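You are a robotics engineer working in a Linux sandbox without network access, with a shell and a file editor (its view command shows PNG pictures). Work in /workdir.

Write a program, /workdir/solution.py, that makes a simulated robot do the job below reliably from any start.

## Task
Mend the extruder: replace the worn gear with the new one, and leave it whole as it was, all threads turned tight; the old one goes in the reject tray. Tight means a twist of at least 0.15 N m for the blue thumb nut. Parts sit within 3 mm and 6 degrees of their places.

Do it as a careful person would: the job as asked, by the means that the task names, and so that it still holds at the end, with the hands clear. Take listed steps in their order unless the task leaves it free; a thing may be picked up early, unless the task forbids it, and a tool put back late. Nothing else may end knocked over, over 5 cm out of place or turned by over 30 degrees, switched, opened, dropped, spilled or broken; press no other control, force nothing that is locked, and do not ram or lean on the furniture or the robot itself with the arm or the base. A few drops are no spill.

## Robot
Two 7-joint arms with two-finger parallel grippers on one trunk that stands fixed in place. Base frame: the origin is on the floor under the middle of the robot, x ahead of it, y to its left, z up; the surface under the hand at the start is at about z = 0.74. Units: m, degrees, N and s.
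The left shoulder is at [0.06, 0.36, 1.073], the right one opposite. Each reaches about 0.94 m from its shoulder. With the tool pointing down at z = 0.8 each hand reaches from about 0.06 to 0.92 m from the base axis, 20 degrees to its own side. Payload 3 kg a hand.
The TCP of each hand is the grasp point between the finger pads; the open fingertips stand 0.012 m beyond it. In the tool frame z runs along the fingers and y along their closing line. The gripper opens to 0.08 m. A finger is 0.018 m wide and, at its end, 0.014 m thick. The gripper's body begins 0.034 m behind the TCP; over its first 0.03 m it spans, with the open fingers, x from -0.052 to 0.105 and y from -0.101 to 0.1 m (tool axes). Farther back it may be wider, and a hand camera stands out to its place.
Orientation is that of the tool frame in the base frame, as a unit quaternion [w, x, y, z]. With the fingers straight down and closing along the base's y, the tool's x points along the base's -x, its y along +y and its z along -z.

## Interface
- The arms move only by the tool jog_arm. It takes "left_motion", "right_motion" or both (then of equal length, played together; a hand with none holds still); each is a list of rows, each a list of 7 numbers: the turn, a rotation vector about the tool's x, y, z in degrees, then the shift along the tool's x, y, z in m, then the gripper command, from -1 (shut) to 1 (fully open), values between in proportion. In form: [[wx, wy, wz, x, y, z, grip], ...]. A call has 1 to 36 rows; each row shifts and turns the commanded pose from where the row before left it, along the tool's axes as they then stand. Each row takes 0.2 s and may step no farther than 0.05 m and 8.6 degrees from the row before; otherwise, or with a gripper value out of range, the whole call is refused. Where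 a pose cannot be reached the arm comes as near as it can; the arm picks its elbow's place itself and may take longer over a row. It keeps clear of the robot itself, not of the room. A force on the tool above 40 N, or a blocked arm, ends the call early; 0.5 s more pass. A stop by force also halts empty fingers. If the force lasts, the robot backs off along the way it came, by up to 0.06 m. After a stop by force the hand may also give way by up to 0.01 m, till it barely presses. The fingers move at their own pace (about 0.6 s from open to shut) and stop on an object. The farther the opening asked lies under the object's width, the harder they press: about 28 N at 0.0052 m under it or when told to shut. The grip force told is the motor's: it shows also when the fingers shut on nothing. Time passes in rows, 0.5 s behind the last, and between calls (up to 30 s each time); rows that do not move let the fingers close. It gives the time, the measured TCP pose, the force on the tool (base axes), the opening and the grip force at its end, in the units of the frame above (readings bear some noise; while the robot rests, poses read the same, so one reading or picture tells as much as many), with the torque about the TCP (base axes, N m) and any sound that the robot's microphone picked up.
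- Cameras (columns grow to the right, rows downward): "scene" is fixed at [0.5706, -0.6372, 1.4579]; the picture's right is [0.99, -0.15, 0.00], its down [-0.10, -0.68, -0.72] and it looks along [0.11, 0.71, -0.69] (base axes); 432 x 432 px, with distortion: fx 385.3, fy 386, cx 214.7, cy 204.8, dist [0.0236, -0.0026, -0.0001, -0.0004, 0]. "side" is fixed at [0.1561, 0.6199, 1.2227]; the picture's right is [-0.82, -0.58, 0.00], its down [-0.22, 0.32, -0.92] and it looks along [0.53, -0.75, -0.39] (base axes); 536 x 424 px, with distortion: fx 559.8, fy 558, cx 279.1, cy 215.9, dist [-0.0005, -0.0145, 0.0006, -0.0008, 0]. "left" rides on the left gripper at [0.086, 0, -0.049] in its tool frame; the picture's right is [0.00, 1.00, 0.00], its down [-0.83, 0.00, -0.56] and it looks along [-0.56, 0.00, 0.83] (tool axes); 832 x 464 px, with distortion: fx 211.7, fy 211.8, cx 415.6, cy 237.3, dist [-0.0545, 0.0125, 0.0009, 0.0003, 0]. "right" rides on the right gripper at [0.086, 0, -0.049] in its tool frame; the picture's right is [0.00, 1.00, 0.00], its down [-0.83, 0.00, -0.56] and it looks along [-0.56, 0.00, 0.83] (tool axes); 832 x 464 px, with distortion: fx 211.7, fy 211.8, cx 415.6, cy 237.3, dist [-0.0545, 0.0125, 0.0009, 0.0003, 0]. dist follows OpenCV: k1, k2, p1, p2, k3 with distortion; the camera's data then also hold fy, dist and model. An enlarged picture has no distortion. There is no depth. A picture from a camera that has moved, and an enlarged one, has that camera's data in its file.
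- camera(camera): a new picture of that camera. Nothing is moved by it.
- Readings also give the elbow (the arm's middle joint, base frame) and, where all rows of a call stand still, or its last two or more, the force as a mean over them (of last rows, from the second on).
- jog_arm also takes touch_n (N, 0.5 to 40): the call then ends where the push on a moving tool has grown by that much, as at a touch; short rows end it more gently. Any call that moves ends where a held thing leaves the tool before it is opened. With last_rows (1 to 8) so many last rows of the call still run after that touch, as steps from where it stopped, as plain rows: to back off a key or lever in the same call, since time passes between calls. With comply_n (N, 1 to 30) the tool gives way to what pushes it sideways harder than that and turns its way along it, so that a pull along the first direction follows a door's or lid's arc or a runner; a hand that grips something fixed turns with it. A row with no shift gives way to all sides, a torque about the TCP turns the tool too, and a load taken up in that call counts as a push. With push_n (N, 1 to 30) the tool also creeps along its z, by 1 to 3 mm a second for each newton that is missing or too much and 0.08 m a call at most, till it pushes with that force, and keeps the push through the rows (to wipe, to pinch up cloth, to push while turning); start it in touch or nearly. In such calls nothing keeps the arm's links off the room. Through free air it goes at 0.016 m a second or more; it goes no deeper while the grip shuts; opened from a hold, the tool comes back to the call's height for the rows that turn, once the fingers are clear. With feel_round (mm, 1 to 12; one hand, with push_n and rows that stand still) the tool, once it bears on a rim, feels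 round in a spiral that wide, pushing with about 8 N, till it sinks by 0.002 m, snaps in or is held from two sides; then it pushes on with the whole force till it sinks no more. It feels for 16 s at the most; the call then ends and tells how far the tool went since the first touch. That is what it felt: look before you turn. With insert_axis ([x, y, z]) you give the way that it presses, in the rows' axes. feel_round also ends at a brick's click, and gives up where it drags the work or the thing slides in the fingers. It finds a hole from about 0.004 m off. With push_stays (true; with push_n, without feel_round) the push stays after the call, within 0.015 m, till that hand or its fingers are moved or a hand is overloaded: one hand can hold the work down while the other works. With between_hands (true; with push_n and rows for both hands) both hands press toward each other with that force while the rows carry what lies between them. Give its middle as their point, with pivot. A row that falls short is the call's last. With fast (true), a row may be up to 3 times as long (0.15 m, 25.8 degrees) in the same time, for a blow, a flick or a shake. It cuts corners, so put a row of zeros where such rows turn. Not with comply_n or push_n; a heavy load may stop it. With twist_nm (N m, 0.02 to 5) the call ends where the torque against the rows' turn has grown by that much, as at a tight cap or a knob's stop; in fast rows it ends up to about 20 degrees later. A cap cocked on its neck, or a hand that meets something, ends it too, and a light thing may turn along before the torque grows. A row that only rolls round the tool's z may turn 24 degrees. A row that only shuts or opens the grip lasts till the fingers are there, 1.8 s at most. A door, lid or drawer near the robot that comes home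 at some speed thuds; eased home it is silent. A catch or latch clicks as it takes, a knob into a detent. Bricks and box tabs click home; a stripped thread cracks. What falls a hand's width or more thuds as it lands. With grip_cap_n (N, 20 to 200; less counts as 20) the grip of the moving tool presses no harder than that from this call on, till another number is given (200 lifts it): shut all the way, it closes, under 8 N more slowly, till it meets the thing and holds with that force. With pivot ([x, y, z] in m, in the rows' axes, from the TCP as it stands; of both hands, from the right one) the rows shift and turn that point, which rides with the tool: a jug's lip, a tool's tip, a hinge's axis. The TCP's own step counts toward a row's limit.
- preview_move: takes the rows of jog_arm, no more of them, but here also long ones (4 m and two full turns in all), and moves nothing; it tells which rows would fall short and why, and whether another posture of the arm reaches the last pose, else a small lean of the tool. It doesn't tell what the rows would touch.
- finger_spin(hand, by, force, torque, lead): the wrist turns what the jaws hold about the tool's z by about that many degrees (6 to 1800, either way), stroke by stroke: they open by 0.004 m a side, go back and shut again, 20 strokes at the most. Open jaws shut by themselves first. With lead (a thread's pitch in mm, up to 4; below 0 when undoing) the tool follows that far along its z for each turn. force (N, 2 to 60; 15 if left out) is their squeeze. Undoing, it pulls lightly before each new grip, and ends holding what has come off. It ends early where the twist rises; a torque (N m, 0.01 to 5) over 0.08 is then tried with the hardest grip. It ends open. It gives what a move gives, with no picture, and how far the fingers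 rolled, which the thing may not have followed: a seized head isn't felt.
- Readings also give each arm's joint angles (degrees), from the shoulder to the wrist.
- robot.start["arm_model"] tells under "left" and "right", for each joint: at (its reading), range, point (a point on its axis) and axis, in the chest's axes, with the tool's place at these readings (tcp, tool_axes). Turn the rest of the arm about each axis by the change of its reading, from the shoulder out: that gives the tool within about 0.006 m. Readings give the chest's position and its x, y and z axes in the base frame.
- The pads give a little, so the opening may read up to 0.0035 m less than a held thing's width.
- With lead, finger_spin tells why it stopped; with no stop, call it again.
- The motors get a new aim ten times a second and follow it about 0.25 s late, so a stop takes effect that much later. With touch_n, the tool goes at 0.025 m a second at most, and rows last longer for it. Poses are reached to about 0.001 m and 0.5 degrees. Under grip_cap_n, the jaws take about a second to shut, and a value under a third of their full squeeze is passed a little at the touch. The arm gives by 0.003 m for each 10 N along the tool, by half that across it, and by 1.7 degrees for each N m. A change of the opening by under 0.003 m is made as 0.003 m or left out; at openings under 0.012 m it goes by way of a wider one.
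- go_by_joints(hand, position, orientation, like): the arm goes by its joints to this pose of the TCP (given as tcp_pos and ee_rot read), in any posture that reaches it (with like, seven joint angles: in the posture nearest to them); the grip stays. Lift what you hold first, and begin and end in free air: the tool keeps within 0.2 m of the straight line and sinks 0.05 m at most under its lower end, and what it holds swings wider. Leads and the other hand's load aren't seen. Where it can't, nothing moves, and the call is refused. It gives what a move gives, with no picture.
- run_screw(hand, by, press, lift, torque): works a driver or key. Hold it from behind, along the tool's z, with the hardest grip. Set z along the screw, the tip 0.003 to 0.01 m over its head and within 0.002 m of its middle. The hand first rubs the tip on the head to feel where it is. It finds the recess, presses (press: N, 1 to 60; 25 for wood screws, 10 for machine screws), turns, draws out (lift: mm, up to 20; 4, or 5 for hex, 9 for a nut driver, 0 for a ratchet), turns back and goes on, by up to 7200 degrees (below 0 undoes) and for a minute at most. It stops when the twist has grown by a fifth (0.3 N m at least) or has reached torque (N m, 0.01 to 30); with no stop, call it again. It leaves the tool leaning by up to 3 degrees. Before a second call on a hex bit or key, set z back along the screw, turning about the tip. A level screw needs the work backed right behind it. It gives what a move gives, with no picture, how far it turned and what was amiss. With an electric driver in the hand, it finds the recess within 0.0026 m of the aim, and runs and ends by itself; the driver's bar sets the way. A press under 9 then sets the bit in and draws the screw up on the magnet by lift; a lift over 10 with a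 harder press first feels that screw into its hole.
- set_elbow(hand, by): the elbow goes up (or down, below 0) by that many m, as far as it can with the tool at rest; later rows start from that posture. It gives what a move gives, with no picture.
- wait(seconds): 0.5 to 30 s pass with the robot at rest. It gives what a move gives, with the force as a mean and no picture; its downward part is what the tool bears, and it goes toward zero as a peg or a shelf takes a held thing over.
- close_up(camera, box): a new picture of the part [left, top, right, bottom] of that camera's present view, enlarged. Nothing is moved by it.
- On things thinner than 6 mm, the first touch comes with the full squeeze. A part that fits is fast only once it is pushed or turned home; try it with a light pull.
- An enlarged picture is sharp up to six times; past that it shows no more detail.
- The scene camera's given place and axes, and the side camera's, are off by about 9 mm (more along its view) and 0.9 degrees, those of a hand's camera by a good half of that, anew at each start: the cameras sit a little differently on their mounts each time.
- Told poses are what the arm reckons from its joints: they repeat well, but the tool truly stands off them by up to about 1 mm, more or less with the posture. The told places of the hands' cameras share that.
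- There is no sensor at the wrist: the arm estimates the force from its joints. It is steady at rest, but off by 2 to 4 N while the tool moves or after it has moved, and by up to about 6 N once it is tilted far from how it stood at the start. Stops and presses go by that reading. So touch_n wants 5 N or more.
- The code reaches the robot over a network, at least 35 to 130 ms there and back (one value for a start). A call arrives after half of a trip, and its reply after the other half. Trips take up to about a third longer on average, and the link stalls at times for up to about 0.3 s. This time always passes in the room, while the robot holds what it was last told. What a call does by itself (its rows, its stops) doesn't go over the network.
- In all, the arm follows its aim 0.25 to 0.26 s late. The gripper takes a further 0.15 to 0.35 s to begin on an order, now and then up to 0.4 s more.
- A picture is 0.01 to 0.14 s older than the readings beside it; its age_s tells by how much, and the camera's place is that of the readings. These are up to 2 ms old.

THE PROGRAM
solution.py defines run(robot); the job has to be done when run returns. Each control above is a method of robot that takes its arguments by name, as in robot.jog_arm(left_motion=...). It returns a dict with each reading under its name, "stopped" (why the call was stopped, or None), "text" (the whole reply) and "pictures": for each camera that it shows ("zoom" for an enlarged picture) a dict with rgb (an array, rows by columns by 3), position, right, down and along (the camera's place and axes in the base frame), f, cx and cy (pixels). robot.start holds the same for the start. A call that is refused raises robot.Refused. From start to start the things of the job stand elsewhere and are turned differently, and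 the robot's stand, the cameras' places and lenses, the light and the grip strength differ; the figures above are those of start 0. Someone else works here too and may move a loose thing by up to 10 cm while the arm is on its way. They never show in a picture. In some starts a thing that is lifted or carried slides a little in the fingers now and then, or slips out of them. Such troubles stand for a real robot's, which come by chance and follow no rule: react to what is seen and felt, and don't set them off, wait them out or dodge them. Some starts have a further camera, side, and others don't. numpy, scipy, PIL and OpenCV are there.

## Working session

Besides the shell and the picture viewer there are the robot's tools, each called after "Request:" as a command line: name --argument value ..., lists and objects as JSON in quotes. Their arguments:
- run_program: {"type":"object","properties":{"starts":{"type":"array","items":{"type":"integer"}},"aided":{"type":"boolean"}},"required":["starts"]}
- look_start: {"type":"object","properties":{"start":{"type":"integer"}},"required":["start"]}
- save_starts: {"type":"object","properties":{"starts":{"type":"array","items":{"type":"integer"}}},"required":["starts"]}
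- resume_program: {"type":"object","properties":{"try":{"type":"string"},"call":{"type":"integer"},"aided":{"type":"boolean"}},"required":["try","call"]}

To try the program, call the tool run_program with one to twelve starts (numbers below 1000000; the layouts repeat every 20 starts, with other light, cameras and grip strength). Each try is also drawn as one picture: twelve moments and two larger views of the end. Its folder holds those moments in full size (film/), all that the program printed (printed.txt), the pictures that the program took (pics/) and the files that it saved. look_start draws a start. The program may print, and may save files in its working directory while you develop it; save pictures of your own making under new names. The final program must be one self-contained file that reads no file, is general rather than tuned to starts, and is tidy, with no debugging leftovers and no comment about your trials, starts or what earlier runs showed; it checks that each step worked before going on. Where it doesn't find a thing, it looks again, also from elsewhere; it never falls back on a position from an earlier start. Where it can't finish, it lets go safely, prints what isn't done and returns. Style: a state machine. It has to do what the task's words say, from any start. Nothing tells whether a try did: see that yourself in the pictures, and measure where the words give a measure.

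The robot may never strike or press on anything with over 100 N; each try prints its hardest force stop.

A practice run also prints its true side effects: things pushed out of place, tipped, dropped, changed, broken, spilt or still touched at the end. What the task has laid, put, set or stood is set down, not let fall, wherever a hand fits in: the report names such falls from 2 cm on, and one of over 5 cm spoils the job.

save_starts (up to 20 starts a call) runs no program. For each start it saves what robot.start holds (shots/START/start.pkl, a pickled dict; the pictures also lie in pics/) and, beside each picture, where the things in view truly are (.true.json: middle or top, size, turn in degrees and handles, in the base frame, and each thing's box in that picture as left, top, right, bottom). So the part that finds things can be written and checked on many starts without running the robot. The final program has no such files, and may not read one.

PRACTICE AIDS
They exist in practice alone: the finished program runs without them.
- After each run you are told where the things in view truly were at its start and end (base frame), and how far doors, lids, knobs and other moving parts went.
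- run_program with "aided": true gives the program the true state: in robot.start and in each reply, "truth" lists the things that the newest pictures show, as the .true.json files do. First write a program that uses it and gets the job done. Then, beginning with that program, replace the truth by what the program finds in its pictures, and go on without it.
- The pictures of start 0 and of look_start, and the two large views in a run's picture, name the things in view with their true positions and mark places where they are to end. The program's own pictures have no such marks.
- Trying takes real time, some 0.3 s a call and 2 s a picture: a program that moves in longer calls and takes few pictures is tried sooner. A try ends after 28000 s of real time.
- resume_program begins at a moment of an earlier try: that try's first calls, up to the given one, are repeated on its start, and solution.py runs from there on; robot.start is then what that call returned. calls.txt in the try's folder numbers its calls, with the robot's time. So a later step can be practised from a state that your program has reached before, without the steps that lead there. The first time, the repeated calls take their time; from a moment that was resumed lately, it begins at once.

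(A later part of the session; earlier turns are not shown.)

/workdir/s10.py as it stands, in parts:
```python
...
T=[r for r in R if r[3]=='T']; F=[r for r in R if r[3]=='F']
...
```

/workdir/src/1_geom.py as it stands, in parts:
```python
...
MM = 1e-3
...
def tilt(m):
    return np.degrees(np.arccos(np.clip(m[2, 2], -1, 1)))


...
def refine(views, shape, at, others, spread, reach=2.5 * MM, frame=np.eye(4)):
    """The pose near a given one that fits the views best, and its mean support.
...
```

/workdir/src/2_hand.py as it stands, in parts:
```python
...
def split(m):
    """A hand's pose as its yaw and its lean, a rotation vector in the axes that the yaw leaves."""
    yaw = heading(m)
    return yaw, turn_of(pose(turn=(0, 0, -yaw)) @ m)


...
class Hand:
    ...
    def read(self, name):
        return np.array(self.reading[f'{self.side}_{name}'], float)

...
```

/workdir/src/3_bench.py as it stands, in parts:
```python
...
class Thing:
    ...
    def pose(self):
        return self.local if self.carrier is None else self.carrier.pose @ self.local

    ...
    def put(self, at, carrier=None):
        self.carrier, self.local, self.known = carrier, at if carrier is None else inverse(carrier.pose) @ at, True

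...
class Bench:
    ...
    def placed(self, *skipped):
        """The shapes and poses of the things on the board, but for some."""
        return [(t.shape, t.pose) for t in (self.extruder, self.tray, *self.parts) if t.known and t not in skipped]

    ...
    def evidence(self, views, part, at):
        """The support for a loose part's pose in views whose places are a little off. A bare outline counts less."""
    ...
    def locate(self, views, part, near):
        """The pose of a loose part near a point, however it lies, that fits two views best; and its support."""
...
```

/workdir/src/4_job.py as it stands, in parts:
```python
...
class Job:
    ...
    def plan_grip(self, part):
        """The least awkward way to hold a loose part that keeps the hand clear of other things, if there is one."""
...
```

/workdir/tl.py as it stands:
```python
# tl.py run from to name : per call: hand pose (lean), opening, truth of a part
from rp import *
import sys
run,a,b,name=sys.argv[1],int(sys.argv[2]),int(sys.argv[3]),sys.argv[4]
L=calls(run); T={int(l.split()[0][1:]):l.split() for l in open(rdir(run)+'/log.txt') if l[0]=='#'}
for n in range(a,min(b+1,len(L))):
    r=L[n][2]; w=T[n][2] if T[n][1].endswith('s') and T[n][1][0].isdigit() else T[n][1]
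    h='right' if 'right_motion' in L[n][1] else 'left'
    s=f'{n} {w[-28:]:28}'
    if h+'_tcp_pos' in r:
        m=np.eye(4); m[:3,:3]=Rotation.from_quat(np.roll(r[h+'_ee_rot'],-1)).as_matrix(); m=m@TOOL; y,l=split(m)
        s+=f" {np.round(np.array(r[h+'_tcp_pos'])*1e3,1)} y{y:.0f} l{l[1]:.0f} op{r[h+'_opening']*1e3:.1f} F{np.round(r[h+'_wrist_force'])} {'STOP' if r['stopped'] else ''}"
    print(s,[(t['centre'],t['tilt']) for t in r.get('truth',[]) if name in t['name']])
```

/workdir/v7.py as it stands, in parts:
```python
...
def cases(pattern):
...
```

```bash
cd /workdir && cat v7.py; cat rp.py; ls runs/021_start13/pics | sed -n 30,60p
```

```text
# replay every size_up of some runs through the current locator
from rp import *
from rp import _TN
from ds import crop
import rp,sys; rp.adjust=rp._adjust
def cases(pattern):
    for d in sorted(glob.glob('runs/'+pattern)):
        run=os.path.basename(d); L=calls(run)
        for s in snaps(run):
            if s[1]!='size_up': continue
            j,(part,)=job_at(run,s); V=[]; truth=[]; pts=[]
            for n in range(s[0]+1,min(s[0]+9,len(L))):
                r=L[n][2]
                if L[n][0]=='close_up': V.append(View(dec(r)['pictures']['zoom'],j.hand)); pts.append(j.hand.pose); truth+=r.get('truth',[])
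                elif 'left_tcp_pos' in r: j.hand.reading=r
                if len(V)==2: break
            if len(V)<2: continue
            # the guess: where the first zoom's centre ray meets the level
            v=V[0]; ray=v.camera[:3,:3]@np.array([*((v.size/2-v.centre)/v.f),1]); eye=v.camera[:3,3]
            g=apply(pts[0],[-0.06,0,0]); g[2]=j.bench.level+part.height/2
            c=eye+ray*(g[2]-eye[2])/ray[2]
            if np.linalg.norm(c-g)>0.012: g=c
            T=[t for t in truth if t['name']==_TN[part.name] and np.linalg.norm((np.array(t['centre'])-g)[:2])<0.02]
            T=[t for t in T if not any(o.known and o is not part and np.linalg.norm(o.position-t['centre'])<0.004 for o in j.bench.parts)]
            yield run,s[0],j,part,V,g,(min(T,key=lambda t:np.linalg.norm(np.array(t['centre'])-g)) if T else None)
if __name__=='__main__':
    ims=[];tags=[];good=[];false=[]
    for run,n,j,part,V,g,t in cases(sys.argv[1]):
        at,s=j.bench.locate(V,part,g)
        if t:
            tt=min(t['tilt'],180-t['tilt']) if part.flat else t['tilt']; e=(at[:3,3]-t['centre'])*1e3
            bad=abs(tilt(at)-tt)>6 or np.linalg.norm(e)>2.5 or s<0.75; good.append(s)
        else: bad=s>0.55; tt=e=None; false.append(s)
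        if bad:
            print(run[4:],n,part.name,'true tilt',tt,'tilt %.0f'%tilt(at),'err',e,'s %.2f'%s,(at[:3,3]-j.bench.extruder.position),flush=True)
            if not tags or np.linalg.norm(g-last)>0.005: ims+=[crop(v,at[:3,3],0.035,200) for v in V]; tags+=[f'{run[9:]} {n} {part.name}']*2; last=g
    print('true',len(good),np.sort(good)[:8],'false',len(false),np.sort(false)[-8:])
    if ims: sheet(ims[:36],cols=6,tags=tags,out=sys.argv[2])
# offline replay helpers: load(run) ; job_at(run, n, name)
import os,sys,pickle,glob,time
os.makedirs('/tmp/rp',exist_ok=True); os.chdir('/tmp/rp')
exec(''.join(open(f).read() for f in sorted(glob.glob('/workdir/src/[1-49]_*.py'))))
os.chdir('/workdir')
from PIL import Image, ImageDraw
np.set_printoptions(precision=2,suppress=True,linewidth=200)
_C={}
def rdir(run): return glob.glob(f'/workdir/runs/*{run}')[-1] if not os.path.isdir(f'/workdir/runs/{run}') else f'/workdir/runs/{run}'
def calls(run):
    if run not in _C: _C.clear(); _C[run]=pickle.load(open(rdir(run)+'/calls.pkl','rb'))
    return _C[run]
def snaps(run): return pickle.load(open(rdir(run)+'/snaps.pkl','rb'))
def dec(r):
    r=dict(r); r['pictures']={k:{kk:(cv2.imdecode(vv,1) if kk=='rgb' else vv) for kk,vv in v.items()} for k,v in r['pictures'].items()}; return r
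class Diverged(BaseException): pass
class Fake:
    Refused=ValueError
    def __init__(s,run,n=0):
        s.L=calls(run); s.n=n; s.start=dec(s.L[0][2]); s.truth=None
        for c in s.L[:n+1]: s.truth=c[2].get('truth',s.truth)
    def __getattr__(s,name):
        def call(**k):
            s.n+=1
            if s.n>=len(s.L) or s.L[s.n][0]!=name: raise Diverged(f'{s.n} {name}')
            r=dec(s.L[s.n][2]); s.truth=r.get('truth',s.truth); return r
        return call
def job_at(run,snap):
    j=Job(Fake(run,snap[0])); _restore(j,snap[3]); return j,[_things(j)[i] for i in snap[2]]
def find(run,n,name=None):
    c=[s for s in snaps(run) if s[0]<=n and (name is None or s[1]==name)]; return c[-1]
def overlay(view,items,zoom=1,flip=True):
    img=(255*(view.rgb/255)**0.8).astype(np.uint8)
    if zoom!=1: img=cv2.resize(img,None,fx=zoom,fy=zoom,interpolation=cv2.INTER_CUBIC)
    for it in items:
        _,shape,seen,bl=view.arrange(*it)
        m=Match(view,shape,seen,bl,0.001)
        px=view.pixels(apply(seen,m.points))
        ok=(abs(m.misses(seen))<0.5*MM+0.7*m.scale)&(m.clarity>0.5)
        for p,o in zip(px,ok):
            cv2.circle(img,tuple(np.round(((p+0.5)*zoom-0.5)*16).astype(int)),24,(0,255,0) if o else (255,0,255),-1,cv2.LINE_AA,4)
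    return img[::-1,::-1] if flip else img
def sheet(ims,out='/workdir/my/a.png',cols=2,tags=None,width=None):
    if width: ims=[cv2.resize(np.ascontiguousarray(i),None,fx=width/i.shape[1],fy=width/i.shape[1],interpolation=cv2.INTER_AREA) for i in ims]
    w=max(i.shape[1] for i in ims);h=max(i.shape[0] for i in ims)
    W=Image.new('RGB',(w*cols,h*((len(ims)+cols-1)//cols)))
    for k,i in enumerate(ims):
        W.paste(Image.fromarray(np.ascontiguousarray(i)),(k%cols*w,k//cols*h))
        if tags: ImageDraw.Draw(W).text((k%cols*w+3,k//cols*h+3),str(tags[k]),fill=(255,255,0))
    W.save(out)
def pic(run,n):
    return list(dec(calls(run)[n][2])['pictures'].values())[0]['rgb'][::-1,::-1]
027_zoom.png
028_zoom.json
028_zoom.png
042_zoom.json
042_zoom.png
046_zoom.json
046_zoom.png
052_zoom.json
052_zoom.png
056_zoom.json
056_zoom.png
057_zoom.json
057_zoom.png
101_zoom.json
101_zoom.png
105_zoom.json
105_zoom.png
111_zoom.json
111_zoom.png
114_zoom.json
114_zoom.png
115_zoom.json
115_zoom.png
169_zoom.json
169_zoom.png
173_zoom.json
173_zoom.png
178_zoom.json
178_zoom.png
182_zoom.json
182_zoom.png
```

View /workdir/my/a.png

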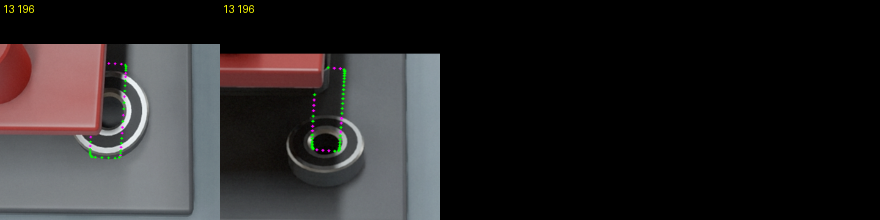

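```bash
cd /workdir && for s in 1 3 5 10; do echo "--- $s"; grep -n -B14 "does not stay put" runs/021_start$s/log.txt | grep -v " sup " | sed -e 's/  */ /g' -e 's/ j7.*//' | cut -c1-150 | head -14; done
```

```text
--- 1
321- > see_loose True feed wheel err [ 1.8 2.8 -0.1] yaw -88.5/180.0 tilt 90.0/90 at [0.552, 0.34, 0.763]
322-#53 107s travel/rise/go l [543.4, 316.4, 889.8] y69.4
323-#54 112s pick_up/travel/go l [554.8, 318.0, 890.5] y-88.6
324-#55 117s pick_up/approach/feel l [554.1, 317.3, 801.4] y-88.5
325-#56 pick_up/see_loose/look close_up [345, 220, 484, 317]
327- > see_loose True feed wheel err [ 0.3 0.4 -0.1] yaw -90.3/180.0 tilt 90.0/90 at [0.552, 0.34, 0.763]
328-#57 119s travel/rise/go l [554.3, 317.5, 890.0] y-88.6
329-#58 125s pick_up/travel/go l [543.7, 316.7, 889.6] y69.5
330-#59 129s pick_up/approach/feel l [544.5, 317.9, 802.3] y69.5
331-#60 pick_up/see_loose/look close_up [345, 206, 484, 324]
333- > see_loose True feed wheel err [ 1.9 3.5 -0.1] yaw -86.3/180.0 tilt 90.0/90 at [0.552, 0.34, 0.763]
334:!! pick_up Mishap the feed wheel does not stay put
--- 3
2106- > see_loose True bearing err [-0.7 2.5 0.4] yaw 1.8/90.0 tilt 90.0/90 at [0.543, 0.17, 0.759]
2107-#500 949s travel/rise/go l [542.3, 169.5, 887.0] y-89.0
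2108-#501 952s pick_up/travel/go l [554.1, 177.2, 888.9] y-158.3
2109-#502 956s pick_up/approach/feel l [554.8, 176.8, 809.4] y-158.3
2110-#503 pick_up/see_loose/look close_up [346, 223, 484, 328]
2112- > see_loose True bearing err [-0.9 0. 0.5] yaw -2.0/90.0 tilt 90.0/90 at [0.543, 0.17, 0.759]
2113-#504 964s travel/rise/go l [554.4, 177.1, 887.3] y-158.3
2114-#505 967s pick_up/travel/go l [542.7, 170.6, 887.1] y-91.9
2115-#506 971s pick_up/approach/feel l [542.6, 170.7, 807.2] y-92.1
2116-#507 pick_up/see_loose/look close_up [346, 223, 485, 332]
2118- > see_loose True bearing err [-0.3 2.9 0.5] yaw 0.5/90.0 tilt 90.0/90 at [0.543, 0.17, 0.759]
2119:!! pick_up Mishap the bearing does not stay put
--- 5
4923- > see_loose True bearing err [-3.8 8. -0.1] yaw 39.3/-47.0 tilt 90.0/90 at [0.705, 0.273, 0.759]
4924-#654 1022s travel/rise/go l [716.4, 298.9, 888.2] y65.5
4925-#655 1028s pick_up/travel/go l [703.6, 286.2, 889.2] y-120.8
4926-#656 1032s pick_up/approach/feel l [704.0, 285.9, 807.5] y-120.8
4927-#657 pick_up/see_loose/look close_up [345, 200, 484, 305]
4929- > see_loose True bearing err [-0.6 0.6 -0. ] yaw 44.4/-47.0 tilt 90.0/90 at [0.705, 0.273, 0.759]
4930-#658 1040s travel/rise/go l [703.9, 285.3, 889.5] y-120.8
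4931-#659 1045s pick_up/travel/go l [724.8, 294.0, 890.1] y44.6
4932-#660 1050s pick_up/approach/feel l [724.5, 294.0, 799.9] y44.3
4933-#661 pick_up/see_loose/look close_up [345, 229, 483, 309]
4935- > see_loose True bearing err [ 0.2 1.4 -0. ] yaw 44.8/-47.0 tilt 90.0/90 at [0.705, 0.273, 0.759]
4936:!! pick_up Mishap the bearing does not stay put
--- 10
1807- > see_loose True thumb nut err [-0. -0.5 0.3] yaw 4.5/-137.0 tilt 0.0/0 at [0.586, 0.467, 0.755]
1808-#585 1005s travel/rise/go l [585.3, 466.6, 887.4] y-55.3
1809-#586 1006s pick_up/travel/go l [586.3, 466.6, 887.2] y-85.7
1810-#587 1010s pick_up/approach/feel l [586.5, 467.1, 807.6] y-85.5
1811-#588 pick_up/see_loose/look close_up [351, 211, 490, 319]
1813- > see_loose True thumb nut err [-0.4 -0.4 0.4] yaw 4.5/-137.0 tilt 0.0/0 at [0.586, 0.467, 0.755]
1814-#589 1013s travel/rise/go l [586.5, 466.4, 887.1] y-85.5
1815-#590 1015s pick_up/travel/go l [586.0, 466.6, 887.2] y-55.5
1816-#591 1019s pick_up/approach/feel l [585.8, 467.1, 807.7] y-55.5
1817-#592 pick_up/see_loose/look close_up [352, 211, 491, 318]
1819- > see_loose True thumb nut err [-0.3 -0.3 0.4] yaw 4.5/-137.0 tilt 0.0/0 at [0.586, 0.467, 0.755]
1820:!! pick_up Mishap the thumb nut does not stay put
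```

```bash
cd /workdir && grep -n -B12 -A22 "did not close on the thumb" runs/021_start3/log.txt | grep -v " sup " | sed -e 's/  */ /g' | cut -c1-170 | head -40
```

```text
235-#82 140s regrip_nut/reach/go l [534.6, -45.5, 852.6] y-179.5 j7 -121.0 F [0.7, 0.1, 0.4] Mz 0.03 op 0.0351 0.0 
236-#83 141s regrip_nut/close_on/grip l [534.4, -47.5, 852.7] y-179.7 j7 -121.0 F [0.7, -3.7, 1.1] Mz 0.01 op 0.023 36.3 
237-#84 143s take_off/unscrew/turn_nut l [534.4, -46.5, 853.6] y60.5 j7 95.6 F [-1.5, -3.7, 0.1] Mz -0.04 op 0.023 37.5 
238-#85 144s unscrew/comes_up/shift l [534.2, -46.2, 853.8] y60.4 j7 95.5 F [-0.4, -3.7, -2.9] Mz -0.03 op 0.023 37.1 
239-#86 145s unscrew/comes_up/shift l [534.0, -46.3, 853.6] y60.4 j7 95.6 F [-1.1, -3.5, 0.1] Mz -0.03 op 0.023 36.9 
240-#87 149s take_off/unscrew/regrip_nut l [534.6, -45.6, 854.1] y179.5 j7 -121.5 F [-0.4, 1.0, -0.8] Mz -0.01 op 0.0351 0.0 
241-#88 150s regrip_nut/close_on/grip l [534.6, -47.7, 854.2] y179.9 j7 -121.3 F [1.0, -3.4, -0.7] Mz -0.01 op 0.023 38.0 
242-#89 152s take_off/unscrew/turn_nut l [534.4, -49.1, 855.2] y60.4 j7 95.6 F [-0.9, -8.0, 0.5] Mz 0.04 op 0.023 37.7 
243-#90 153s unscrew/comes_up/shift l [535.5, -44.6, 856.9] y60.3 j7 95.3 F [-1.6, 0.8, -0.2] Mz 0.02 op 0.023 37.0 
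244-#91 154s unscrew/comes_up/shift l [535.3, -45.3, 855.7] y60.1 j7 95.2 F [-2.1, 1.3, 2.5] Mz 0.09 op 0.023 36.5 
245-#92 158s take_off/unscrew/regrip_nut l [535.2, -45.4, 853.8] y179.3 j7 -122.1 F [1.4, 0.0, 0.2] Mz -0.03 op 0.0347 0.0 
246-#93 159s regrip_nut/close_on/grip l [535.3, -45.2, 853.7] y-179.9 j7 -121.4 F [1.3, -0.3, -0.2] Mz -0.02 op 0.0137 37.0 
247:!! take_off Mishap the fingers did not close on the thumb nut
248-== recover thumb nut attempts 1
249-#94 160s _run_code/recover/grip l [535.3, -45.1, 853.7] y-179.9 j7 -121.4 F [1.2, -0.3, -0.1] Mz -0.02 op 0.0257 0.0 
250-#95 162s recover/rise/go l [534.4, -45.8, 904.0] y-179.9 j7 -123.7 F [-0.9, 0.4, 0.6] Mz -0.01 op 0.0257 0.0 
251-#96 163s _run_module_as_main/_run_code/recover r [449.9, -399.9, 1097.3] y0.0 j7 -3.7 F [-1.4, 0.7, -0.3] Mz 0.02 op 0.08 0.1 
252-== take_off thumb nut attempts 1
253-#97 167s take_off/travel/go l [535.9, 0.8, 903.1] y-89.8 j7 -44.3 F [-0.6, 0.6, 0.4] Mz -0.14 op 0.0378 0.1 
254-#98 take_off/find_extruder/look close_up [346, 121, 485, 313]
256- > find_extruder None extruder err [0.3 0.1 0.3] yaw -89.8/-90.0 tilt 0.0/0 at [0.535, -0.002, 0.799]
257-#99 take_off/see_on_pin/look close_up [346, 273, 485, 351]
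260- > see_on_pin False thumb nut err [ 0.6 -91.9 5.6] yaw -89.8/-90.0 tilt 0.2/0 at [0.535, 0.044, 0.841] seat [-0. 0.2 5.3]
261-!! take_off Mishap the thumb nut is not on the extruder
262-== recover thumb nut attempts 2
263-#100 168s _run_code/recover/grip l [535.9, 0.6, 903.1] y-89.9 j7 -44.3 F [-0.6, 0.5, 0.4] Mz -0.12 op 0.0495 0.0 
264-#101 170s _run_module_as_main/_run_code/recover r [449.9, -400.0, 1097.3] y0.0 j7 -3.7 F [-1.3, 1.1, -1.3] Mz 0.06 op 0.08 0.1 
265-== search thumb nut attempts 2
266-#102 171s look_for/travel/go l [535.1, -2.3, 903.7] y-89.8 j7 -44.2 F [-0.7, 1.3, 0.5] Mz -0.11 op 0.0796 0.1 
267-#103 look_for/find_extruder/look close_up [346, 118, 485, 311]
269- > find_extruder None extruder err [-0. -0.2 0.3] yaw -89.7/-90.0 tilt 0.0/0 at [0.535, -0.002, 0.799]
```

```bash
cd /workdir && cat > u5.py <<'EOF'
# rise and force of every pull test
import glob,re,sys,numpy as np
rows=[]
for d in sorted(glob.glob('runs/0[12]*')):
    try: L=[l for l in open(d+'/log.txt') if l[0]=='#']
    except: continue
    P=[]
    for l in L:
        m=re.match(r'#(\d+) (\d+)s (\S+) (\w) \[(.*?)\] y(\S+) j7 (\S+) F \[(.*?)\]',l)
        if m: P.append((int(m[1]),m[3],np.array(eval(m[5])),np.array(eval(m[8]))))
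    for i in range(1,len(P)-1):
        if 'comes_up' in P[i][1] and 'comes_up' not in P[i-1][1]:
            kind=P[i][1].split('/')[0]
            held='comes_up' in P[i+1][1]
            rows.append((kind,held,P[i][2][2]-P[i-1][2][2],P[i][3][2],P[i][3][2]-P[i-1][3][2],np.hypot(*(P[i][2]-P[i-1][2])[:2]),np.hypot(*P[i-1][3][:2]),d[5:],P[i][0]))
for kind in sorted({r[0] for r in rows}):
    for held in (True,False):
        R=[r for r in rows if r[0]==kind and r[1]==held]
        if not R: continue
        a=np.array([r[2:7] for r in R])
        print(kind,'held' if held else 'free',len(R))
        for k,n in enumerate(['rise','Fz','dFz','side','Fside']): print('   ',n,np.round(np.percentile(a[:,k],[0,1,5,50,95,99,100]),1))
        R.sort(key=lambda r:r[2],reverse=held)
        for r in R[:6]: print('      ',r[7],r[8],np.round(r[2:7],1))
EOF
python3 u5.py
```

```text
Traceback (most recent call last):
  File "/workdir/u5.py", line 10, in <module>
    if m: P.append((int(m[1]),m[3],np.array(eval(m[5])),np.array(eval(m[8]))))
                                            ~~~~^^^^^^
  File "<string>", line 1
    449.6 -399.8 1098. 
                 ^^^^^
SyntaxError: invalid syntax
```

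```bash
cd /workdir && python3 tl.py 021_start3 60 100 'thumb' | cut -c1-200 | sed -e 's/  */ /g' | head -44
```

```text
60 regrip_nut/close_on/grip [535.9 -45.9 848.8] y180 l-0 op23.0 F[ 0. -1. 2.] [([0.535, 0.046, 0.841], 0), ([0.535, -0.046, 0.841], 0)]
61 take_off/unscrew/turn_nut [535.3 -46.7 849.5] y61 l0 op23.0 F[-0. -5. 0.] [([0.535, 0.046, 0.841], 0), ([0.536, -0.046, 0.841], 0)]
62 take_off/unscrew/regrip_nut [535.7 -45. 849.7] y180 l-0 op35.1 F[ 0. -1. 1.] [([0.535, 0.046, 0.841], 0), ([0.536, -0.046, 0.841], 0)]
63 regrip_nut/close_on/grip [535.1 -45.9 850.1] y180 l-0 op23.0 F[-3. -2. 2.] [([0.535, 0.046, 0.841], 0), ([0.535, -0.046, 0.841], 0)]
64 take_off/unscrew/turn_nut [535.7 -45.6 850.8] y60 l0 op23.0 F[ 1. -0. 1.] [([0.535, 0.046, 0.841], 0), ([0.536, -0.046, 0.842], 0)]
65 take_off/unscrew/regrip_nut [535.3 -45.9 851.5] y179 l-0 op35.1 F[-0. 0. -2.] [([0.535, 0.046, 0.841], 0), ([0.536, -0.046, 0.842], 0)]
66 regrip_nut/reach/go [535.8 -45.1 850. ] y-179 l0 op35.1 F[-1. 0. -2.] [([0.535, 0.046, 0.841], 0), ([0.536, -0.046, 0.842], 0)]
67 regrip_nut/close_on/grip [535.6 -46.1 849.7] y-179 l0 op23.0 F[-1. -4. -1.] [([0.535, 0.046, 0.841], 0), ([0.535, -0.046, 0.842], 0)]
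68 take_off/unscrew/turn_nut [535.2 -46.2 850.5] y61 l0 op23.0 F[-2. -2. -0.] [([0.535, 0.046, 0.841], 0), ([0.535, -0.046, 0.843], 0)]
69 take_off/unscrew/regrip_nut [535.6 -45.1 850.4] y179 l-0 op35.1 F[-2. 0. 0.] [([0.535, 0.046, 0.841], 0), ([0.535, -0.046, 0.843], 0)]
70 regrip_nut/close_on/grip [535.4 -46.5 851.2] y180 l0 op23.0 F[-2. -3. 0.] [([0.535, 0.045, 0.841], 0), ([0.535, -0.047, 0.843], 0)]
71 take_off/unscrew/turn_nut [535.4 -47.1 852. ] y60 l0 op23.0 F[ 0. -6. 2.] [([0.535, 0.045, 0.841], 0), ([0.536, -0.047, 0.843], 0)]
72 take_off/unscrew/regrip_nut [535.7 -45.2 852.1] y180 l-0 op35.1 F[-2. -1. 2.] [([0.535, 0.045, 0.841], 0), ([0.536, -0.047, 0.843], 0)]
73 regrip_nut/close_on/grip [535.4 -47.1 851.8] y180 l-0 op23.0 F[-1. -5. 2.] [([0.535, 0.045, 0.841], 0), ([0.535, -0.047, 0.843], 0)]
74 take_off/unscrew/turn_nut [535.5 -46.7 852.6] y61 l-0 op23.0 F[-1. -2. -0.] [([0.535, 0.045, 0.841], 0), ([0.535, -0.047, 0.844], 0)]
75 take_off/unscrew/regrip_nut [535.3 -45.2 853.1] y179 l-0 op35.1 F[1. 1. 0.] [([0.535, 0.045, 0.841], 0), ([0.535, -0.047, 0.844], 0)]
76 regrip_nut/close_on/grip [535.4 -47.1 852.9] y180 l0 op23.0 F[ 2. -4. 0.] [([0.535, 0.045, 0.841], 0), ([0.535, -0.047, 0.844], 0)]
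77 take_off/unscrew/turn_nut [535.7 -47. 854.1] y60 l0 op23.0 F[-1. -5. 1.] [([0.535, 0.045, 0.841], 0), ([0.536, -0.047, 0.845], 0)]
78 unscrew/comes_up/shift [535.7 -46.2 854.9] y60 l0 op23.0 F[-2. -3. -2.] [([0.535, 0.046, 0.841], 1), ([0.536, -0.046, 0.846], 1)]
79 unscrew/comes_up/shift [535.7 -47.1 853.8] y60 l0 op23.0 F[-0. -5. 2.] [([0.535, 0.045, 0.841], 0), ([0.536, -0.047, 0.845], 0)]
80 take_off/unscrew/regrip_nut [535.6 -44.8 854.2] y180 l-0 op35.1 F[ 0. -0. -1.] [([0.535, 0.045, 0.841], 0), ([0.536, -0.047, 0.845], 0)]
81 regrip_nut/reach/go [536.2 -46. 852.6] y-180 l-0 op35.1 F[ 1. -0. 1.] [([0.535, 0.045, 0.841], 0), ([0.536, -0.047, 0.845], 0)]
82 regrip_nut/reach/go [534.6 -45.5 852.6] y-180 l-0 op35.1 F[1. 0. 0.] [([0.535, 0.045, 0.841], 0), ([0.536, -0.047, 0.845], 0)]
83 regrip_nut/close_on/grip [534.4 -47.5 852.7] y-180 l-0 op23.0 F[ 1. -4. 1.] [([0.535, 0.044, 0.841], 0), ([0.536, -0.048, 0.845], 0)]
84 take_off/unscrew/turn_nut [534.4 -46.5 853.6] y61 l0 op23.0 F[-2. -4. 0.] [([0.535, 0.044, 0.841], 0), ([0.534, -0.048, 0.845], 0)]
85 unscrew/comes_up/shift [534.2 -46.2 853.8] y60 l0 op23.0 F[-0. -4. -3.] [([0.535, 0.045, 0.841], 0), ([0.534, -0.047, 0.845], 0)]
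86 unscrew/comes_up/shift [534. -46.3 853.6] y60 l0 op23.0 F[-1. -4. 0.] [([0.535, 0.044, 0.841], 0), ([0.534, -0.048, 0.845], 0)]
87 take_off/unscrew/regrip_nut [534.6 -45.6 854.1] y180 l0 op35.1 F[-0. 1. -1.] [([0.535, 0.044, 0.841], 0), ([0.534, -0.048, 0.845], 0)]
88 regrip_nut/close_on/grip [534.6 -47.7 854.2] y180 l-0 op23.0 F[ 1. -3. -1.] [([0.535, 0.044, 0.841], 0), ([0.533, -0.048, 0.845], 0)]
89 take_off/unscrew/turn_nut [534.4 -49.1 855.2] y60 l0 op23.0 F[-1. -8. 0.] [([0.535, 0.044, 0.841], 0), ([0.535, -0.048, 0.846], 0)]
90 unscrew/comes_up/shift [535.5 -44.6 856.9] y60 l0 op23.0 F[-2. 1. -0.] [([0.535, 0.044, 0.841], 0), ([0.536, -0.044, 0.848], 0)]
91 unscrew/comes_up/shift [535.3 -45.3 855.7] y60 l-0 op23.0 F[-2. 1. 2.] [([0.535, 0.044, 0.841], 0), ([0.536, -0.044, 0.846], 0)]
92 take_off/unscrew/regrip_nut [535.2 -45.4 853.8] y179 l-0 op34.7 F[1. 0. 0.] [([0.535, 0.044, 0.841], 0), ([0.536, -0.042, 0.843], 32)]
93 regrip_nut/close_on/grip [535.3 -45.2 853.7] y-180 l-0 op13.7 F[ 1. -0. -0.] [([0.535, 0.044, 0.841], 0), ([0.538, -0.045, 0.855], 89)]
94 _run_code/recover/grip [535.3 -45.1 853.7] y-180 l-0 op25.7 F[ 1. -0. -0.] [([0.535, 0.044, 0.841], 0), ([0.539, -0.042, 0.85], 105)]
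95 recover/rise/go [534.4 -45.8 904. ] y-180 l-0 op25.7 F[-1. 0. 1.] [([0.535, 0.044, 0.841], 0), ([0.628, 0.061, 0.76], 90)]
96 le_as_main/_run_code/recover [534.6 -45.6 903.9] y-180 l-0 op25.7 F[-1. 0. 1.] [([0.535, 0.044, 0.841], 0), ([0.632, 0.076, 0.76], 90)]
97 take_off/travel/go [535.9 0.8 903.1] y-90 l0 op37.8 F[-1. 1. 0.] [([0.535, 0.044, 0.841], 0), ([0.632, 0.076, 0.76], 90)]
98 take_off/find_extruder/look [([0.535, 0.044, 0.841], 0), ([0.632, 0.076, 0.76], 90)]
99 take_off/see_on_pin/look [([0.535, 0.044, 0.841], 0), ([0.632, 0.076, 0.76], 90)]
100 _run_code/recover/grip [535.9 0.6 903.1] y-90 l0 op49.5 F[-1. 0. 0.] [([0.535, 0.044, 0.841], 0), ([0.632, 0.076, 0.76], 90)]
```

```bash
cd /workdir && sed -i "s/for d in sorted(glob.glob('runs\/0\[12\]\*'))/for d in sorted(glob.glob('runs\/01[3-9]*')+glob.glob('runs\/02*'))/" u5.py && python3 u5.py
```

```text
Traceback (most recent call last):
  File "/workdir/u5.py", line 10, in <module>
    if m: P.append((int(m[1]),m[3],np.array(eval(m[5])),np.array(eval(m[8]))))
                                            ~~~~^^^^^^
  File "<string>", line 1
    450.  -400.5 1098. 
                 ^^^^^
SyntaxError: invalid syntax
```

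```bash
cd /workdir && python3 - <<'EOF'
s=open('u5.py').read()
s=s.replace("np.array(eval(m[5])),np.array(eval(m[8]))","np.array(m[5].replace(',',' ').split(),float),np.array(m[8].replace(',',' ').split(),float)")
open('u5.py','w').write(s)
EOF
python3 u5.py
```

```text
press_home held 32
    rise [-0.1 -0.1  0.   0.   0.1  0.2  0.2]
    Fz [-9.  -8.6 -7.7 -4.8 -1.2 -1.1 -1.1]
    dFz [-8.2 -8.  -7.3 -5.6 -3.5 -3.1 -3. ]
    side [0.  0.  0.  0.  0.5 0.7 0.8]
    Fside [0.1 0.1 0.2 1.9 5.4 6.6 7. ]
       021_start3 997 [ 0.2 -1.1 -3.4  0.6  5.7]
       020_start2 617 [ 0.2 -6.4 -7.4  0.4  0.1]
       015_start31 504 [ 0.1 -5.3 -4.3  0.2  3.7]
       015_start38 490 [ 0.1 -4.7 -5.8  0.   0.8]
       015_start39 524 [ 0.1 -5.8 -5.6  0.   2. ]
       015_start19 533 [ 0.1 -5.9 -6.6  0.   3.1]
screw_on held 32
    rise [0.1 0.1 0.3 0.9 1.8 2.1 2.2]
    Fz [-12.8 -12.5 -11.5  -7.8  -4.4  -2.9  -2.2]
    dFz [-18.8 -16.9 -12.5  -8.2  -4.1  -3.2  -3.1]
    side [0.4 0.4 0.5 1.1 2.3 2.3 2.3]
    Fside [ 1.1  1.3  1.9  5.6 10.5 13.  13.9]
       013_start23 528 [ 2.2 -4.4 -3.4  1.7 10.9]
       013_start24 658 [  1.9  -6.2 -10.    2.2  10.1]
       013_start24 431 [ 1.8 -4.7 -6.9  1.7 10. ]
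       013_start20 307 [ 1.7 -2.2 -6.6  2.3 13.9]
       013_start23 444 [ 1.5 -7.7 -9.   1.4  9.8]
       013_start22 376 [ 1.3 -5.5 -5.9  1.1  6.3]
start_thread held 55
    rise [0.2 0.2 0.2 0.5 1.3 1.4 1.4]
    Fz [-11.8 -11.3 -10.6  -8.8  -7.3  -6.4  -5.9]
    dFz [-13.9 -12.8 -11.3  -9.6  -7.8  -7.1  -7. ]
    side [0.1 0.2 0.2 0.6 1.3 1.4 1.5]
    Fside [0.5 0.6 0.9 3.1 4.6 6.2 6.9]
       020_start11 370 [ 1.4 -8.8 -8.3  1.3  3.1]
       015_start36 528 [ 1.4 -8.1 -7.7  1.5  2.6]
       015_start36 559 [ 1.3 -7.1 -7.8  0.9  3.6]
       021_start9 802 [  1.3  -8.7 -10.    1.3   2.7]
       017_start9 692 [ 1.2 -8.8 -7.9  0.9  3.4]
       015_start26 416 [  1.1  -8.7 -10.    1.    4.4]
unscrew held 337
    rise [-0.3 -0.2  0.   0.2  1.6  1.7  1.7]
    Fz [-10.8 -10.3  -9.   -5.9  -1.2   0.8   1.2]
    dFz [-10.2  -9.4  -8.8  -6.   -2.5  -0.9   0.7]
    side [0.  0.  0.  0.3 1.1 1.4 4.6]
    Fside [0.1 0.3 0.7 3.5 7.4 8.6 8.8]
       014_start6 74 [ 1.7 -1.6 -2.5  0.2  8. ]
       015_start21 79 [ 1.7 -0.8  0.6  0.3  0.8]
       015_start31 136 [ 1.7 -0.2 -4.   0.1  5.1]
       020_start11 135 [ 1.7 -0.9 -3.7  0.1  4. ]
       021_start10 176 [ 1.7 -0.4 -3.3  0.3  7.4]
       021_start10 181 [ 1.7  0.4 -1.3  0.3  5.9]
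unscrew free 166
    rise [1.8 1.8 1.9 2.7 3.7 3.9 3.9]
    Fz [-3.4 -3.2 -2.3 -0.4  1.4  2.1  2.8]
    dFz [-5.3 -4.2 -3.  -0.7  0.8  1.5  1.7]
    side [0.  0.1 0.1 1.1 3.2 3.6 4. ]
    Fside [0.3 0.4 0.6 3.2 6.4 7.2 7.7]
       013_start22 78 [ 1.8 -1.  -1.8  0.5  2.3]
       014_start6 131 [ 1.8 -1.1 -3.   0.4  0.9]
       015_start19 132 [ 1.8  1.9 -3.2  0.2  5. ]
       020_start2 117 [ 1.8 -0.3 -3.   0.3  0.8]
       021_start9 180 [ 1.8 -0.9 -4.2  0.   7.1]
       016_start2 145 [ 1.8  0.4 -1.6  0.3  3.7]
```

```bash
cd /workdir && cat >> u5.py <<'EOF'
import cv2
im=np.full((500,900,3),255,np.uint8)
for k,col in ((3,0),(4,450)):
    for r in rows:
        if r[0]!='unscrew': continue
        cv2.circle(im,(int(col+60+r[2]*90+np.random.uniform(-4,4)),int(120-r[k]*30)),3,(0,0,255) if r[1] else (0,160,0),-1)
    for x in range(5): cv2.line(im,(col+60+x*90,0),(col+60+x*90,500),(200,200,200)); cv2.putText(im,str(x),(col+60+x*90,495),0,0.5,(0,0,0))
    for y in range(-12,4,2): cv2.line(im,(col,120-y*30),(col+450,120-y*30),(200,200,200)); cv2.putText(im,str(y),(col,120-y*30),0,0.5,(0,0,0))
cv2.imwrite('my/a.png',im)
EOF
python3 u5.py >/dev/null
```

```text
(no output)
```

View /workdir/my/a.png

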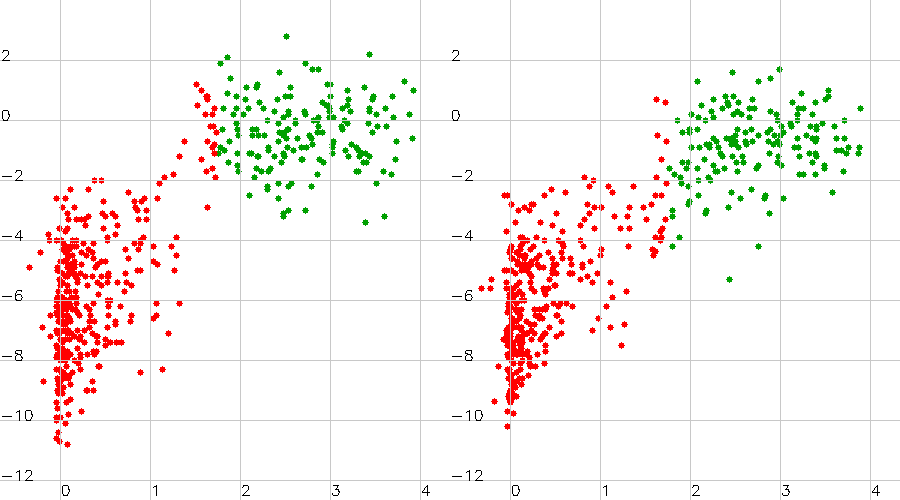

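```bash
cd /workdir && cat > u6.py <<'EOF'
import glob,re,sys,numpy as np, collections
seqs=[]
for d in sorted(glob.glob('runs/01[3-9]*')+glob.glob('runs/02*')):
    try: T=open(d+'/log.txt').read().split('\n')
    except: continue
    cur=None; prev=None; prevname=''
    for l in T:
        if l.startswith('== '):
            if cur and cur['t']: seqs.append(cur)
            cur=dict(run=d[5:],n=0,t=[]) if l.startswith('== take_off thumb') else None
        m=re.match(r'#(\d+) (\d+)s (\S+) (\w) \[(.*?)\] y(\S+) j7 (\S+) F \[(.*?)\]',l)
        if m and cur is not None:
            p=np.array(m[5].replace(',',' ').split(),float); F=np.array(m[8].replace(',',' ').split(),float)
            if m[3].endswith('turn_nut'): cur['n']+=1
            if 'comes_up' in m[3] and 'comes_up' not in prevname: cur['t'].append((cur['n'],p[2]-prev[2],F[2],int(m[1])))
            prev=p; prevname=m[3]
by=collections.defaultdict(list)
for s in seqs:
    for t in s['t']: by[t[0]].append(t[1:3])
for k in sorted(by):
    a=np.array(by[k]); print(k,len(a),'hist rise',np.histogram(a[:,0],[-1,0.4,0.8,1.1,1.35,1.8,2.2,9])[0])
for s in seqs:
    if any(0.85<t[1]<1.8 for t in s['t'][:-1]) : print(s['run'],' '.join(f'{t[0]}:({t[1]:.1f},{t[2]:.0f})' for t in s['t']))
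EOF
python3 u6.py
```

```text
1 7 hist rise [0 0 0 0 1 2 4]
2 1 hist rise [0 0 0 0 0 0 1]
5 17 hist rise [14  3  0  0  0  0  0]
6 126 hist rise [96 19  8  3  0  0  0]
7 160 hist rise [117  25  10   8   0   0   0]
8 160 hist rise [  6   2   1   3  23  19 106]
9 29 hist rise [ 0  0  0  0  3  4 22]
10 3 hist rise [0 0 0 0 0 0 3]
013_start24 6:(0.0,-10) 7:(0.0,-10) 8:(0.9,-8) 9:(2.5,-1)
013_start24 6:(0.1,-6) 7:(0.0,-9) 8:(0.4,-9) 9:(1.6,-1) 10:(3.4,-1)
013_start26 5:(0.0,-7) 6:(0.0,-6) 7:(0.0,-6) 8:(1.6,-1) 9:(2.0,-0)
013_start28 6:(0.2,-4) 7:(-0.1,-6) 8:(1.3,-5) 9:(3.4,0)
014_start0 6:(0.0,-8) 7:(1.1,-8) 8:(3.4,-1)
014_start1 7:(1.1,-3) 8:(2.6,-2)
014_start1 6:(0.4,-5) 7:(0.9,-3) 8:(3.9,-1)
014_start12 6:(0.3,-7) 7:(0.4,-9) 8:(1.6,-3) 9:(2.5,-2)
014_start14 7:(0.9,-4) 8:(3.0,0)
014_start4 6:(1.3,-4) 7:(0.6,-4) 8:(2.3,-2)
014_start6 7:(0.3,-4) 8:(1.7,-2) 9:(2.1,1)
014_start8 6:(0.5,-4) 7:(1.3,-6) 8:(2.0,0)
014_start8 6:(1.2,-7) 7:(1.0,-7) 8:(1.6,1) 9:(3.2,1)
015_start21 6:(0.1,-6) 7:(0.8,-5) 8:(1.7,-1) 9:(3.0,0)
015_start24 6:(0.3,-6) 7:(0.9,-4) 8:(2.5,0)
015_start31 6:(0.6,-7) 7:(0.0,-5) 8:(1.7,-0) 9:(1.6,0) 10:(3.1,0)
015_start34 6:(0.1,-7) 7:(0.1,-3) 8:(1.3,-2) 9:(2.9,-0)
015_start36 1:(1.6,1) 2:(2.6,1)
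015_start39 7:(1.2,-4) 8:(2.0,-0)
015_start39 5:(0.1,-4) 6:(0.1,-5) 7:(0.3,-3) 8:(1.4,-1) 9:(3.9,0)
016_start0 6:(0.8,-7) 7:(0.9,-3) 8:(3.4,-3)
016_start0 5:(0.1,-4) 6:(0.0,-7) 7:(0.0,-7) 8:(1.3,-1) 9:(2.5,-3)
016_start1 6:(1.0,-5) 7:(0.5,-4) 8:(2.2,-1)
016_start2 6:(1.0,-3) 7:(0.3,-2) 8:(2.9,1)
016_start8 6:(0.8,-4) 7:(1.0,-3) 8:(3.4,0)
016_start8 5:(0.5,-3) 6:(0.9,-5) 7:(1.1,-6) 8:(3.2,0)
017_start10 7:(0.9,-3) 8:(3.0,-1)
017_start11 6:(0.1,-7) 7:(0.7,-5) 8:(1.7,0) 9:(3.0,-1)
017_start13 6:(1.0,-4) 7:(0.9,-4) 8:(2.7,0)
017_start15 6:(0.1,-3) 7:(1.2,-2) 8:(2.6,1)
017_start18 7:(1.3,-4) 8:(2.6,-1)
017_start3 6:(1.1,-2) 7:(0.9,-5) 8:(2.4,2)
017_start3 6:(0.1,-3) 7:(0.1,-4) 8:(1.5,1) 9:(3.0,0)
017_start5 6:(1.1,-5) 7:(0.5,-5) 8:(2.0,1)
020_start11 6:(0.9,-4) 7:(0.0,-8) 8:(3.2,-1)
020_start11 6:(0.3,-8) 7:(0.0,-6) 8:(1.7,-1) 9:(3.2,-1)
020_start13 5:(0.5,-6) 6:(0.5,-5) 7:(0.1,-5) 8:(1.6,-2) 9:(3.2,-0)
020_start15 6:(0.0,-7) 7:(0.0,-6) 8:(1.6,1) 9:(2.7,2)
020_start3 7:(0.9,-3) 8:(2.3,0)
021_start10 6:(0.4,-4) 7:(1.1,-6) 8:(2.0,-2)
021_start10 6:(0.6,-7) 7:(0.4,-6) 8:(1.7,-0) 9:(1.7,0) 10:(2.6,0)
021_start13 5:(0.2,-7) 6:(0.0,-8) 7:(0.1,-8) 8:(1.7,-2) 9:(2.3,-2)
021_start17 6:(0.0,-8) 7:(0.3,-4) 8:(1.6,1) 9:(2.5,-0)
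021_start18 5:(0.5,-7) 6:(-0.1,-4) 7:(0.0,-5) 8:(1.7,-1) 9:(2.0,-1)
021_start3 6:(0.2,-3) 7:(0.3,-4) 8:(1.5,0) 9:(3.6,0)
```

```bash
cd /workdir && cat ed.py && cat v10.py s10.py && cat > w1.py <<'EOF'
from v7 import *
for run,n,j,part,V,g,t in cases('021_start13'):
    if part.name!='bearing' or n>330: continue
    b=j.bench; T=pose((0.6135,0.195,0.7605))
    at,s=refine(V,part.shape,T,b.placed(part),[2*MM,2*MM,0.3*MM,0,0,0])
    a2,s2=b.locate(V,part,g); a3,s3=b.locate(V,part,a2[:3,3])
    print(n,'guess',np.round((g-T[:3,3])*1e3),'true ev %.2f'%b.evidence(V,part,at),np.round((at[:3,3]-T[:3,3])*1e3,1),'loc %.2f tilt %.0f'%(s2,tilt(a2)),'again %.2f tilt %.0f'%(s3,tilt(a3)))
part.put(at); h=j.plan_grip(part); print(h is not None and (split(h),h[:3,3]))
EOF
python3 w1.py
```

```text
import re
def sub(path, old, new, count=1):
    s=open(path).read()
    assert s.count(old)>=1, (path, old[:60])
    assert count!=1 or s.count(old)==1, ('many', old[:60])
    open(path,'w').write(s.replace(old,new))
def method(path, name, new):
    s=open(path).read()
    m=re.search(r'    def %s\(.*?(?=\n    def |\n    @|\n    # ---|\n\n\ndef |\n\n\nclass |\Z)'%name, s, re.S)
    assert m, name
    open(path,'w').write(s[:m.start()]+new.strip('\n')+('\n' if new.strip() else '')+s[m.end()+(0 if new.strip() else 1):])
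G,H,B,J,D=['/workdir/src/%s.py'%n for n in ('1_geom','2_hand','3_bench','4_job','9_debug')]
# locator + colour on all cases
from v7 import *
import sys
for pat in sys.argv[2:]:
  R=[]; k=0
  for run,n,j,part,V,g,t in cases(pat):
    k+=1
    if not t and k%3 and (run,n) not in (('020_start3',398),('020_start13',494)): continue
    if t and np.linalg.norm(np.array(t['centre'])-g)>0.04 and n!=915: continue
    if t and n==915: g=np.array(t['centre'])+[0.002,0.002,-0.004]
    at,s=j.bench.locate(V,part,g); sat=[v.saturation(part.shape,at) for v in V]
    tt=t and (min(t['tilt'],180-t['tilt']) if part.flat else t['tilt'])
    print(run,n,part.name.replace(' ','_'),'T' if t else 'F','%.2f'%s,tt,'%.0f'%tilt(at),'%.1f'%(np.linalg.norm(at[:3,3]-t['centre'])*1e3 if t else 0),'%.2f %.2f'%tuple(sat),file=open(sys.argv[1],'a'))
import numpy as np,sys
R=[l.split() for f in sys.argv[1:] for l in open(f)]
T=[r for r in R if r[3]=='T']; F=[r for r in R if r[3]=='F']
print(len(T),len(F))
for r in T:
    if float(r[4])<0.68 or abs(float(r[5])-float(r[6]))>7 or float(r[7])>2.5: print(*r)
for r in F:
    if float(r[4])>0.55: print(*r)
for n in sorted({r[2] for r in T}):
    s=np.array([[float(x) for x in r[8:10]] for r in T if r[2]==n and float(r[4])>0.6]); print(n,len(s),s.min(0),s.max(0))
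196 guess [-14.  15.  -9.] true ev 0.96 [0.1 0.2 0.4] loc 0.59 tilt 86 again 0.62 tilt 90
212 guess [ 0. -3. -9.] true ev 0.00 [ 0.1 -0.3  0.1] loc 0.00 tilt 90 again 0.28 tilt 0
224 guess [-14.  16.  -9.] true ev 0.96 [0.  0.4 0.2] loc 0.62 tilt 90 again 0.96 tilt 0
240 guess [-1. -2. -9.] true ev 0.00 [-0.1  0.2  0.1] loc 0.00 tilt 90 again 0.30 tilt 0
252 guess [-14.  16.  -9.] true ev 0.97 [0.2 0.4 0.1] loc 0.64 tilt 90 again 0.97 tilt 0
268 guess [-1. -2. -9.] true ev 0.00 [0.1 0.2 0.1] loc 0.00 tilt 90 again 0.27 tilt 0
280 guess [-16.  17.  -9.] true ev 0.96 [0.2 0.1 0.3] loc 0.61 tilt 90 again 1.00 tilt 0
284 guess [33. 16. -9.] true ev 0.00 [0.3 0.1 0. ] loc 0.25 tilt 90 again 0.09 tilt 90
290 guess [ 6.  1. -9.] true ev 0.00 [0.2 0.2 0. ] loc 0.41 tilt 90 again 0.41 tilt 90
294 guess [  7. -80.  -9.] true ev 0.00 [0. 0. 0.] loc 0.00 tilt 90 again 0.00 tilt 90
298 guess [ 15. -18.  -9.] true ev 0.00 [ 0.   0.  -0.1] loc 0.09 tilt 83 again 0.15 tilt 90
304 guess [-15.  18.  -9.] true ev 0.97 [0.2 0.3 0.3] loc 0.59 tilt 90 again 0.96 tilt 0
323 guess [  13. -116.   -9.] true ev 0.00 [0. 0. 0.] loc 0.33 tilt 90 again 0.33 tilt 90
((np.float64(-30.000000000000036), array([  0., -33.,   0.])), array([0.61, 0.2 , 0.78]))
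```

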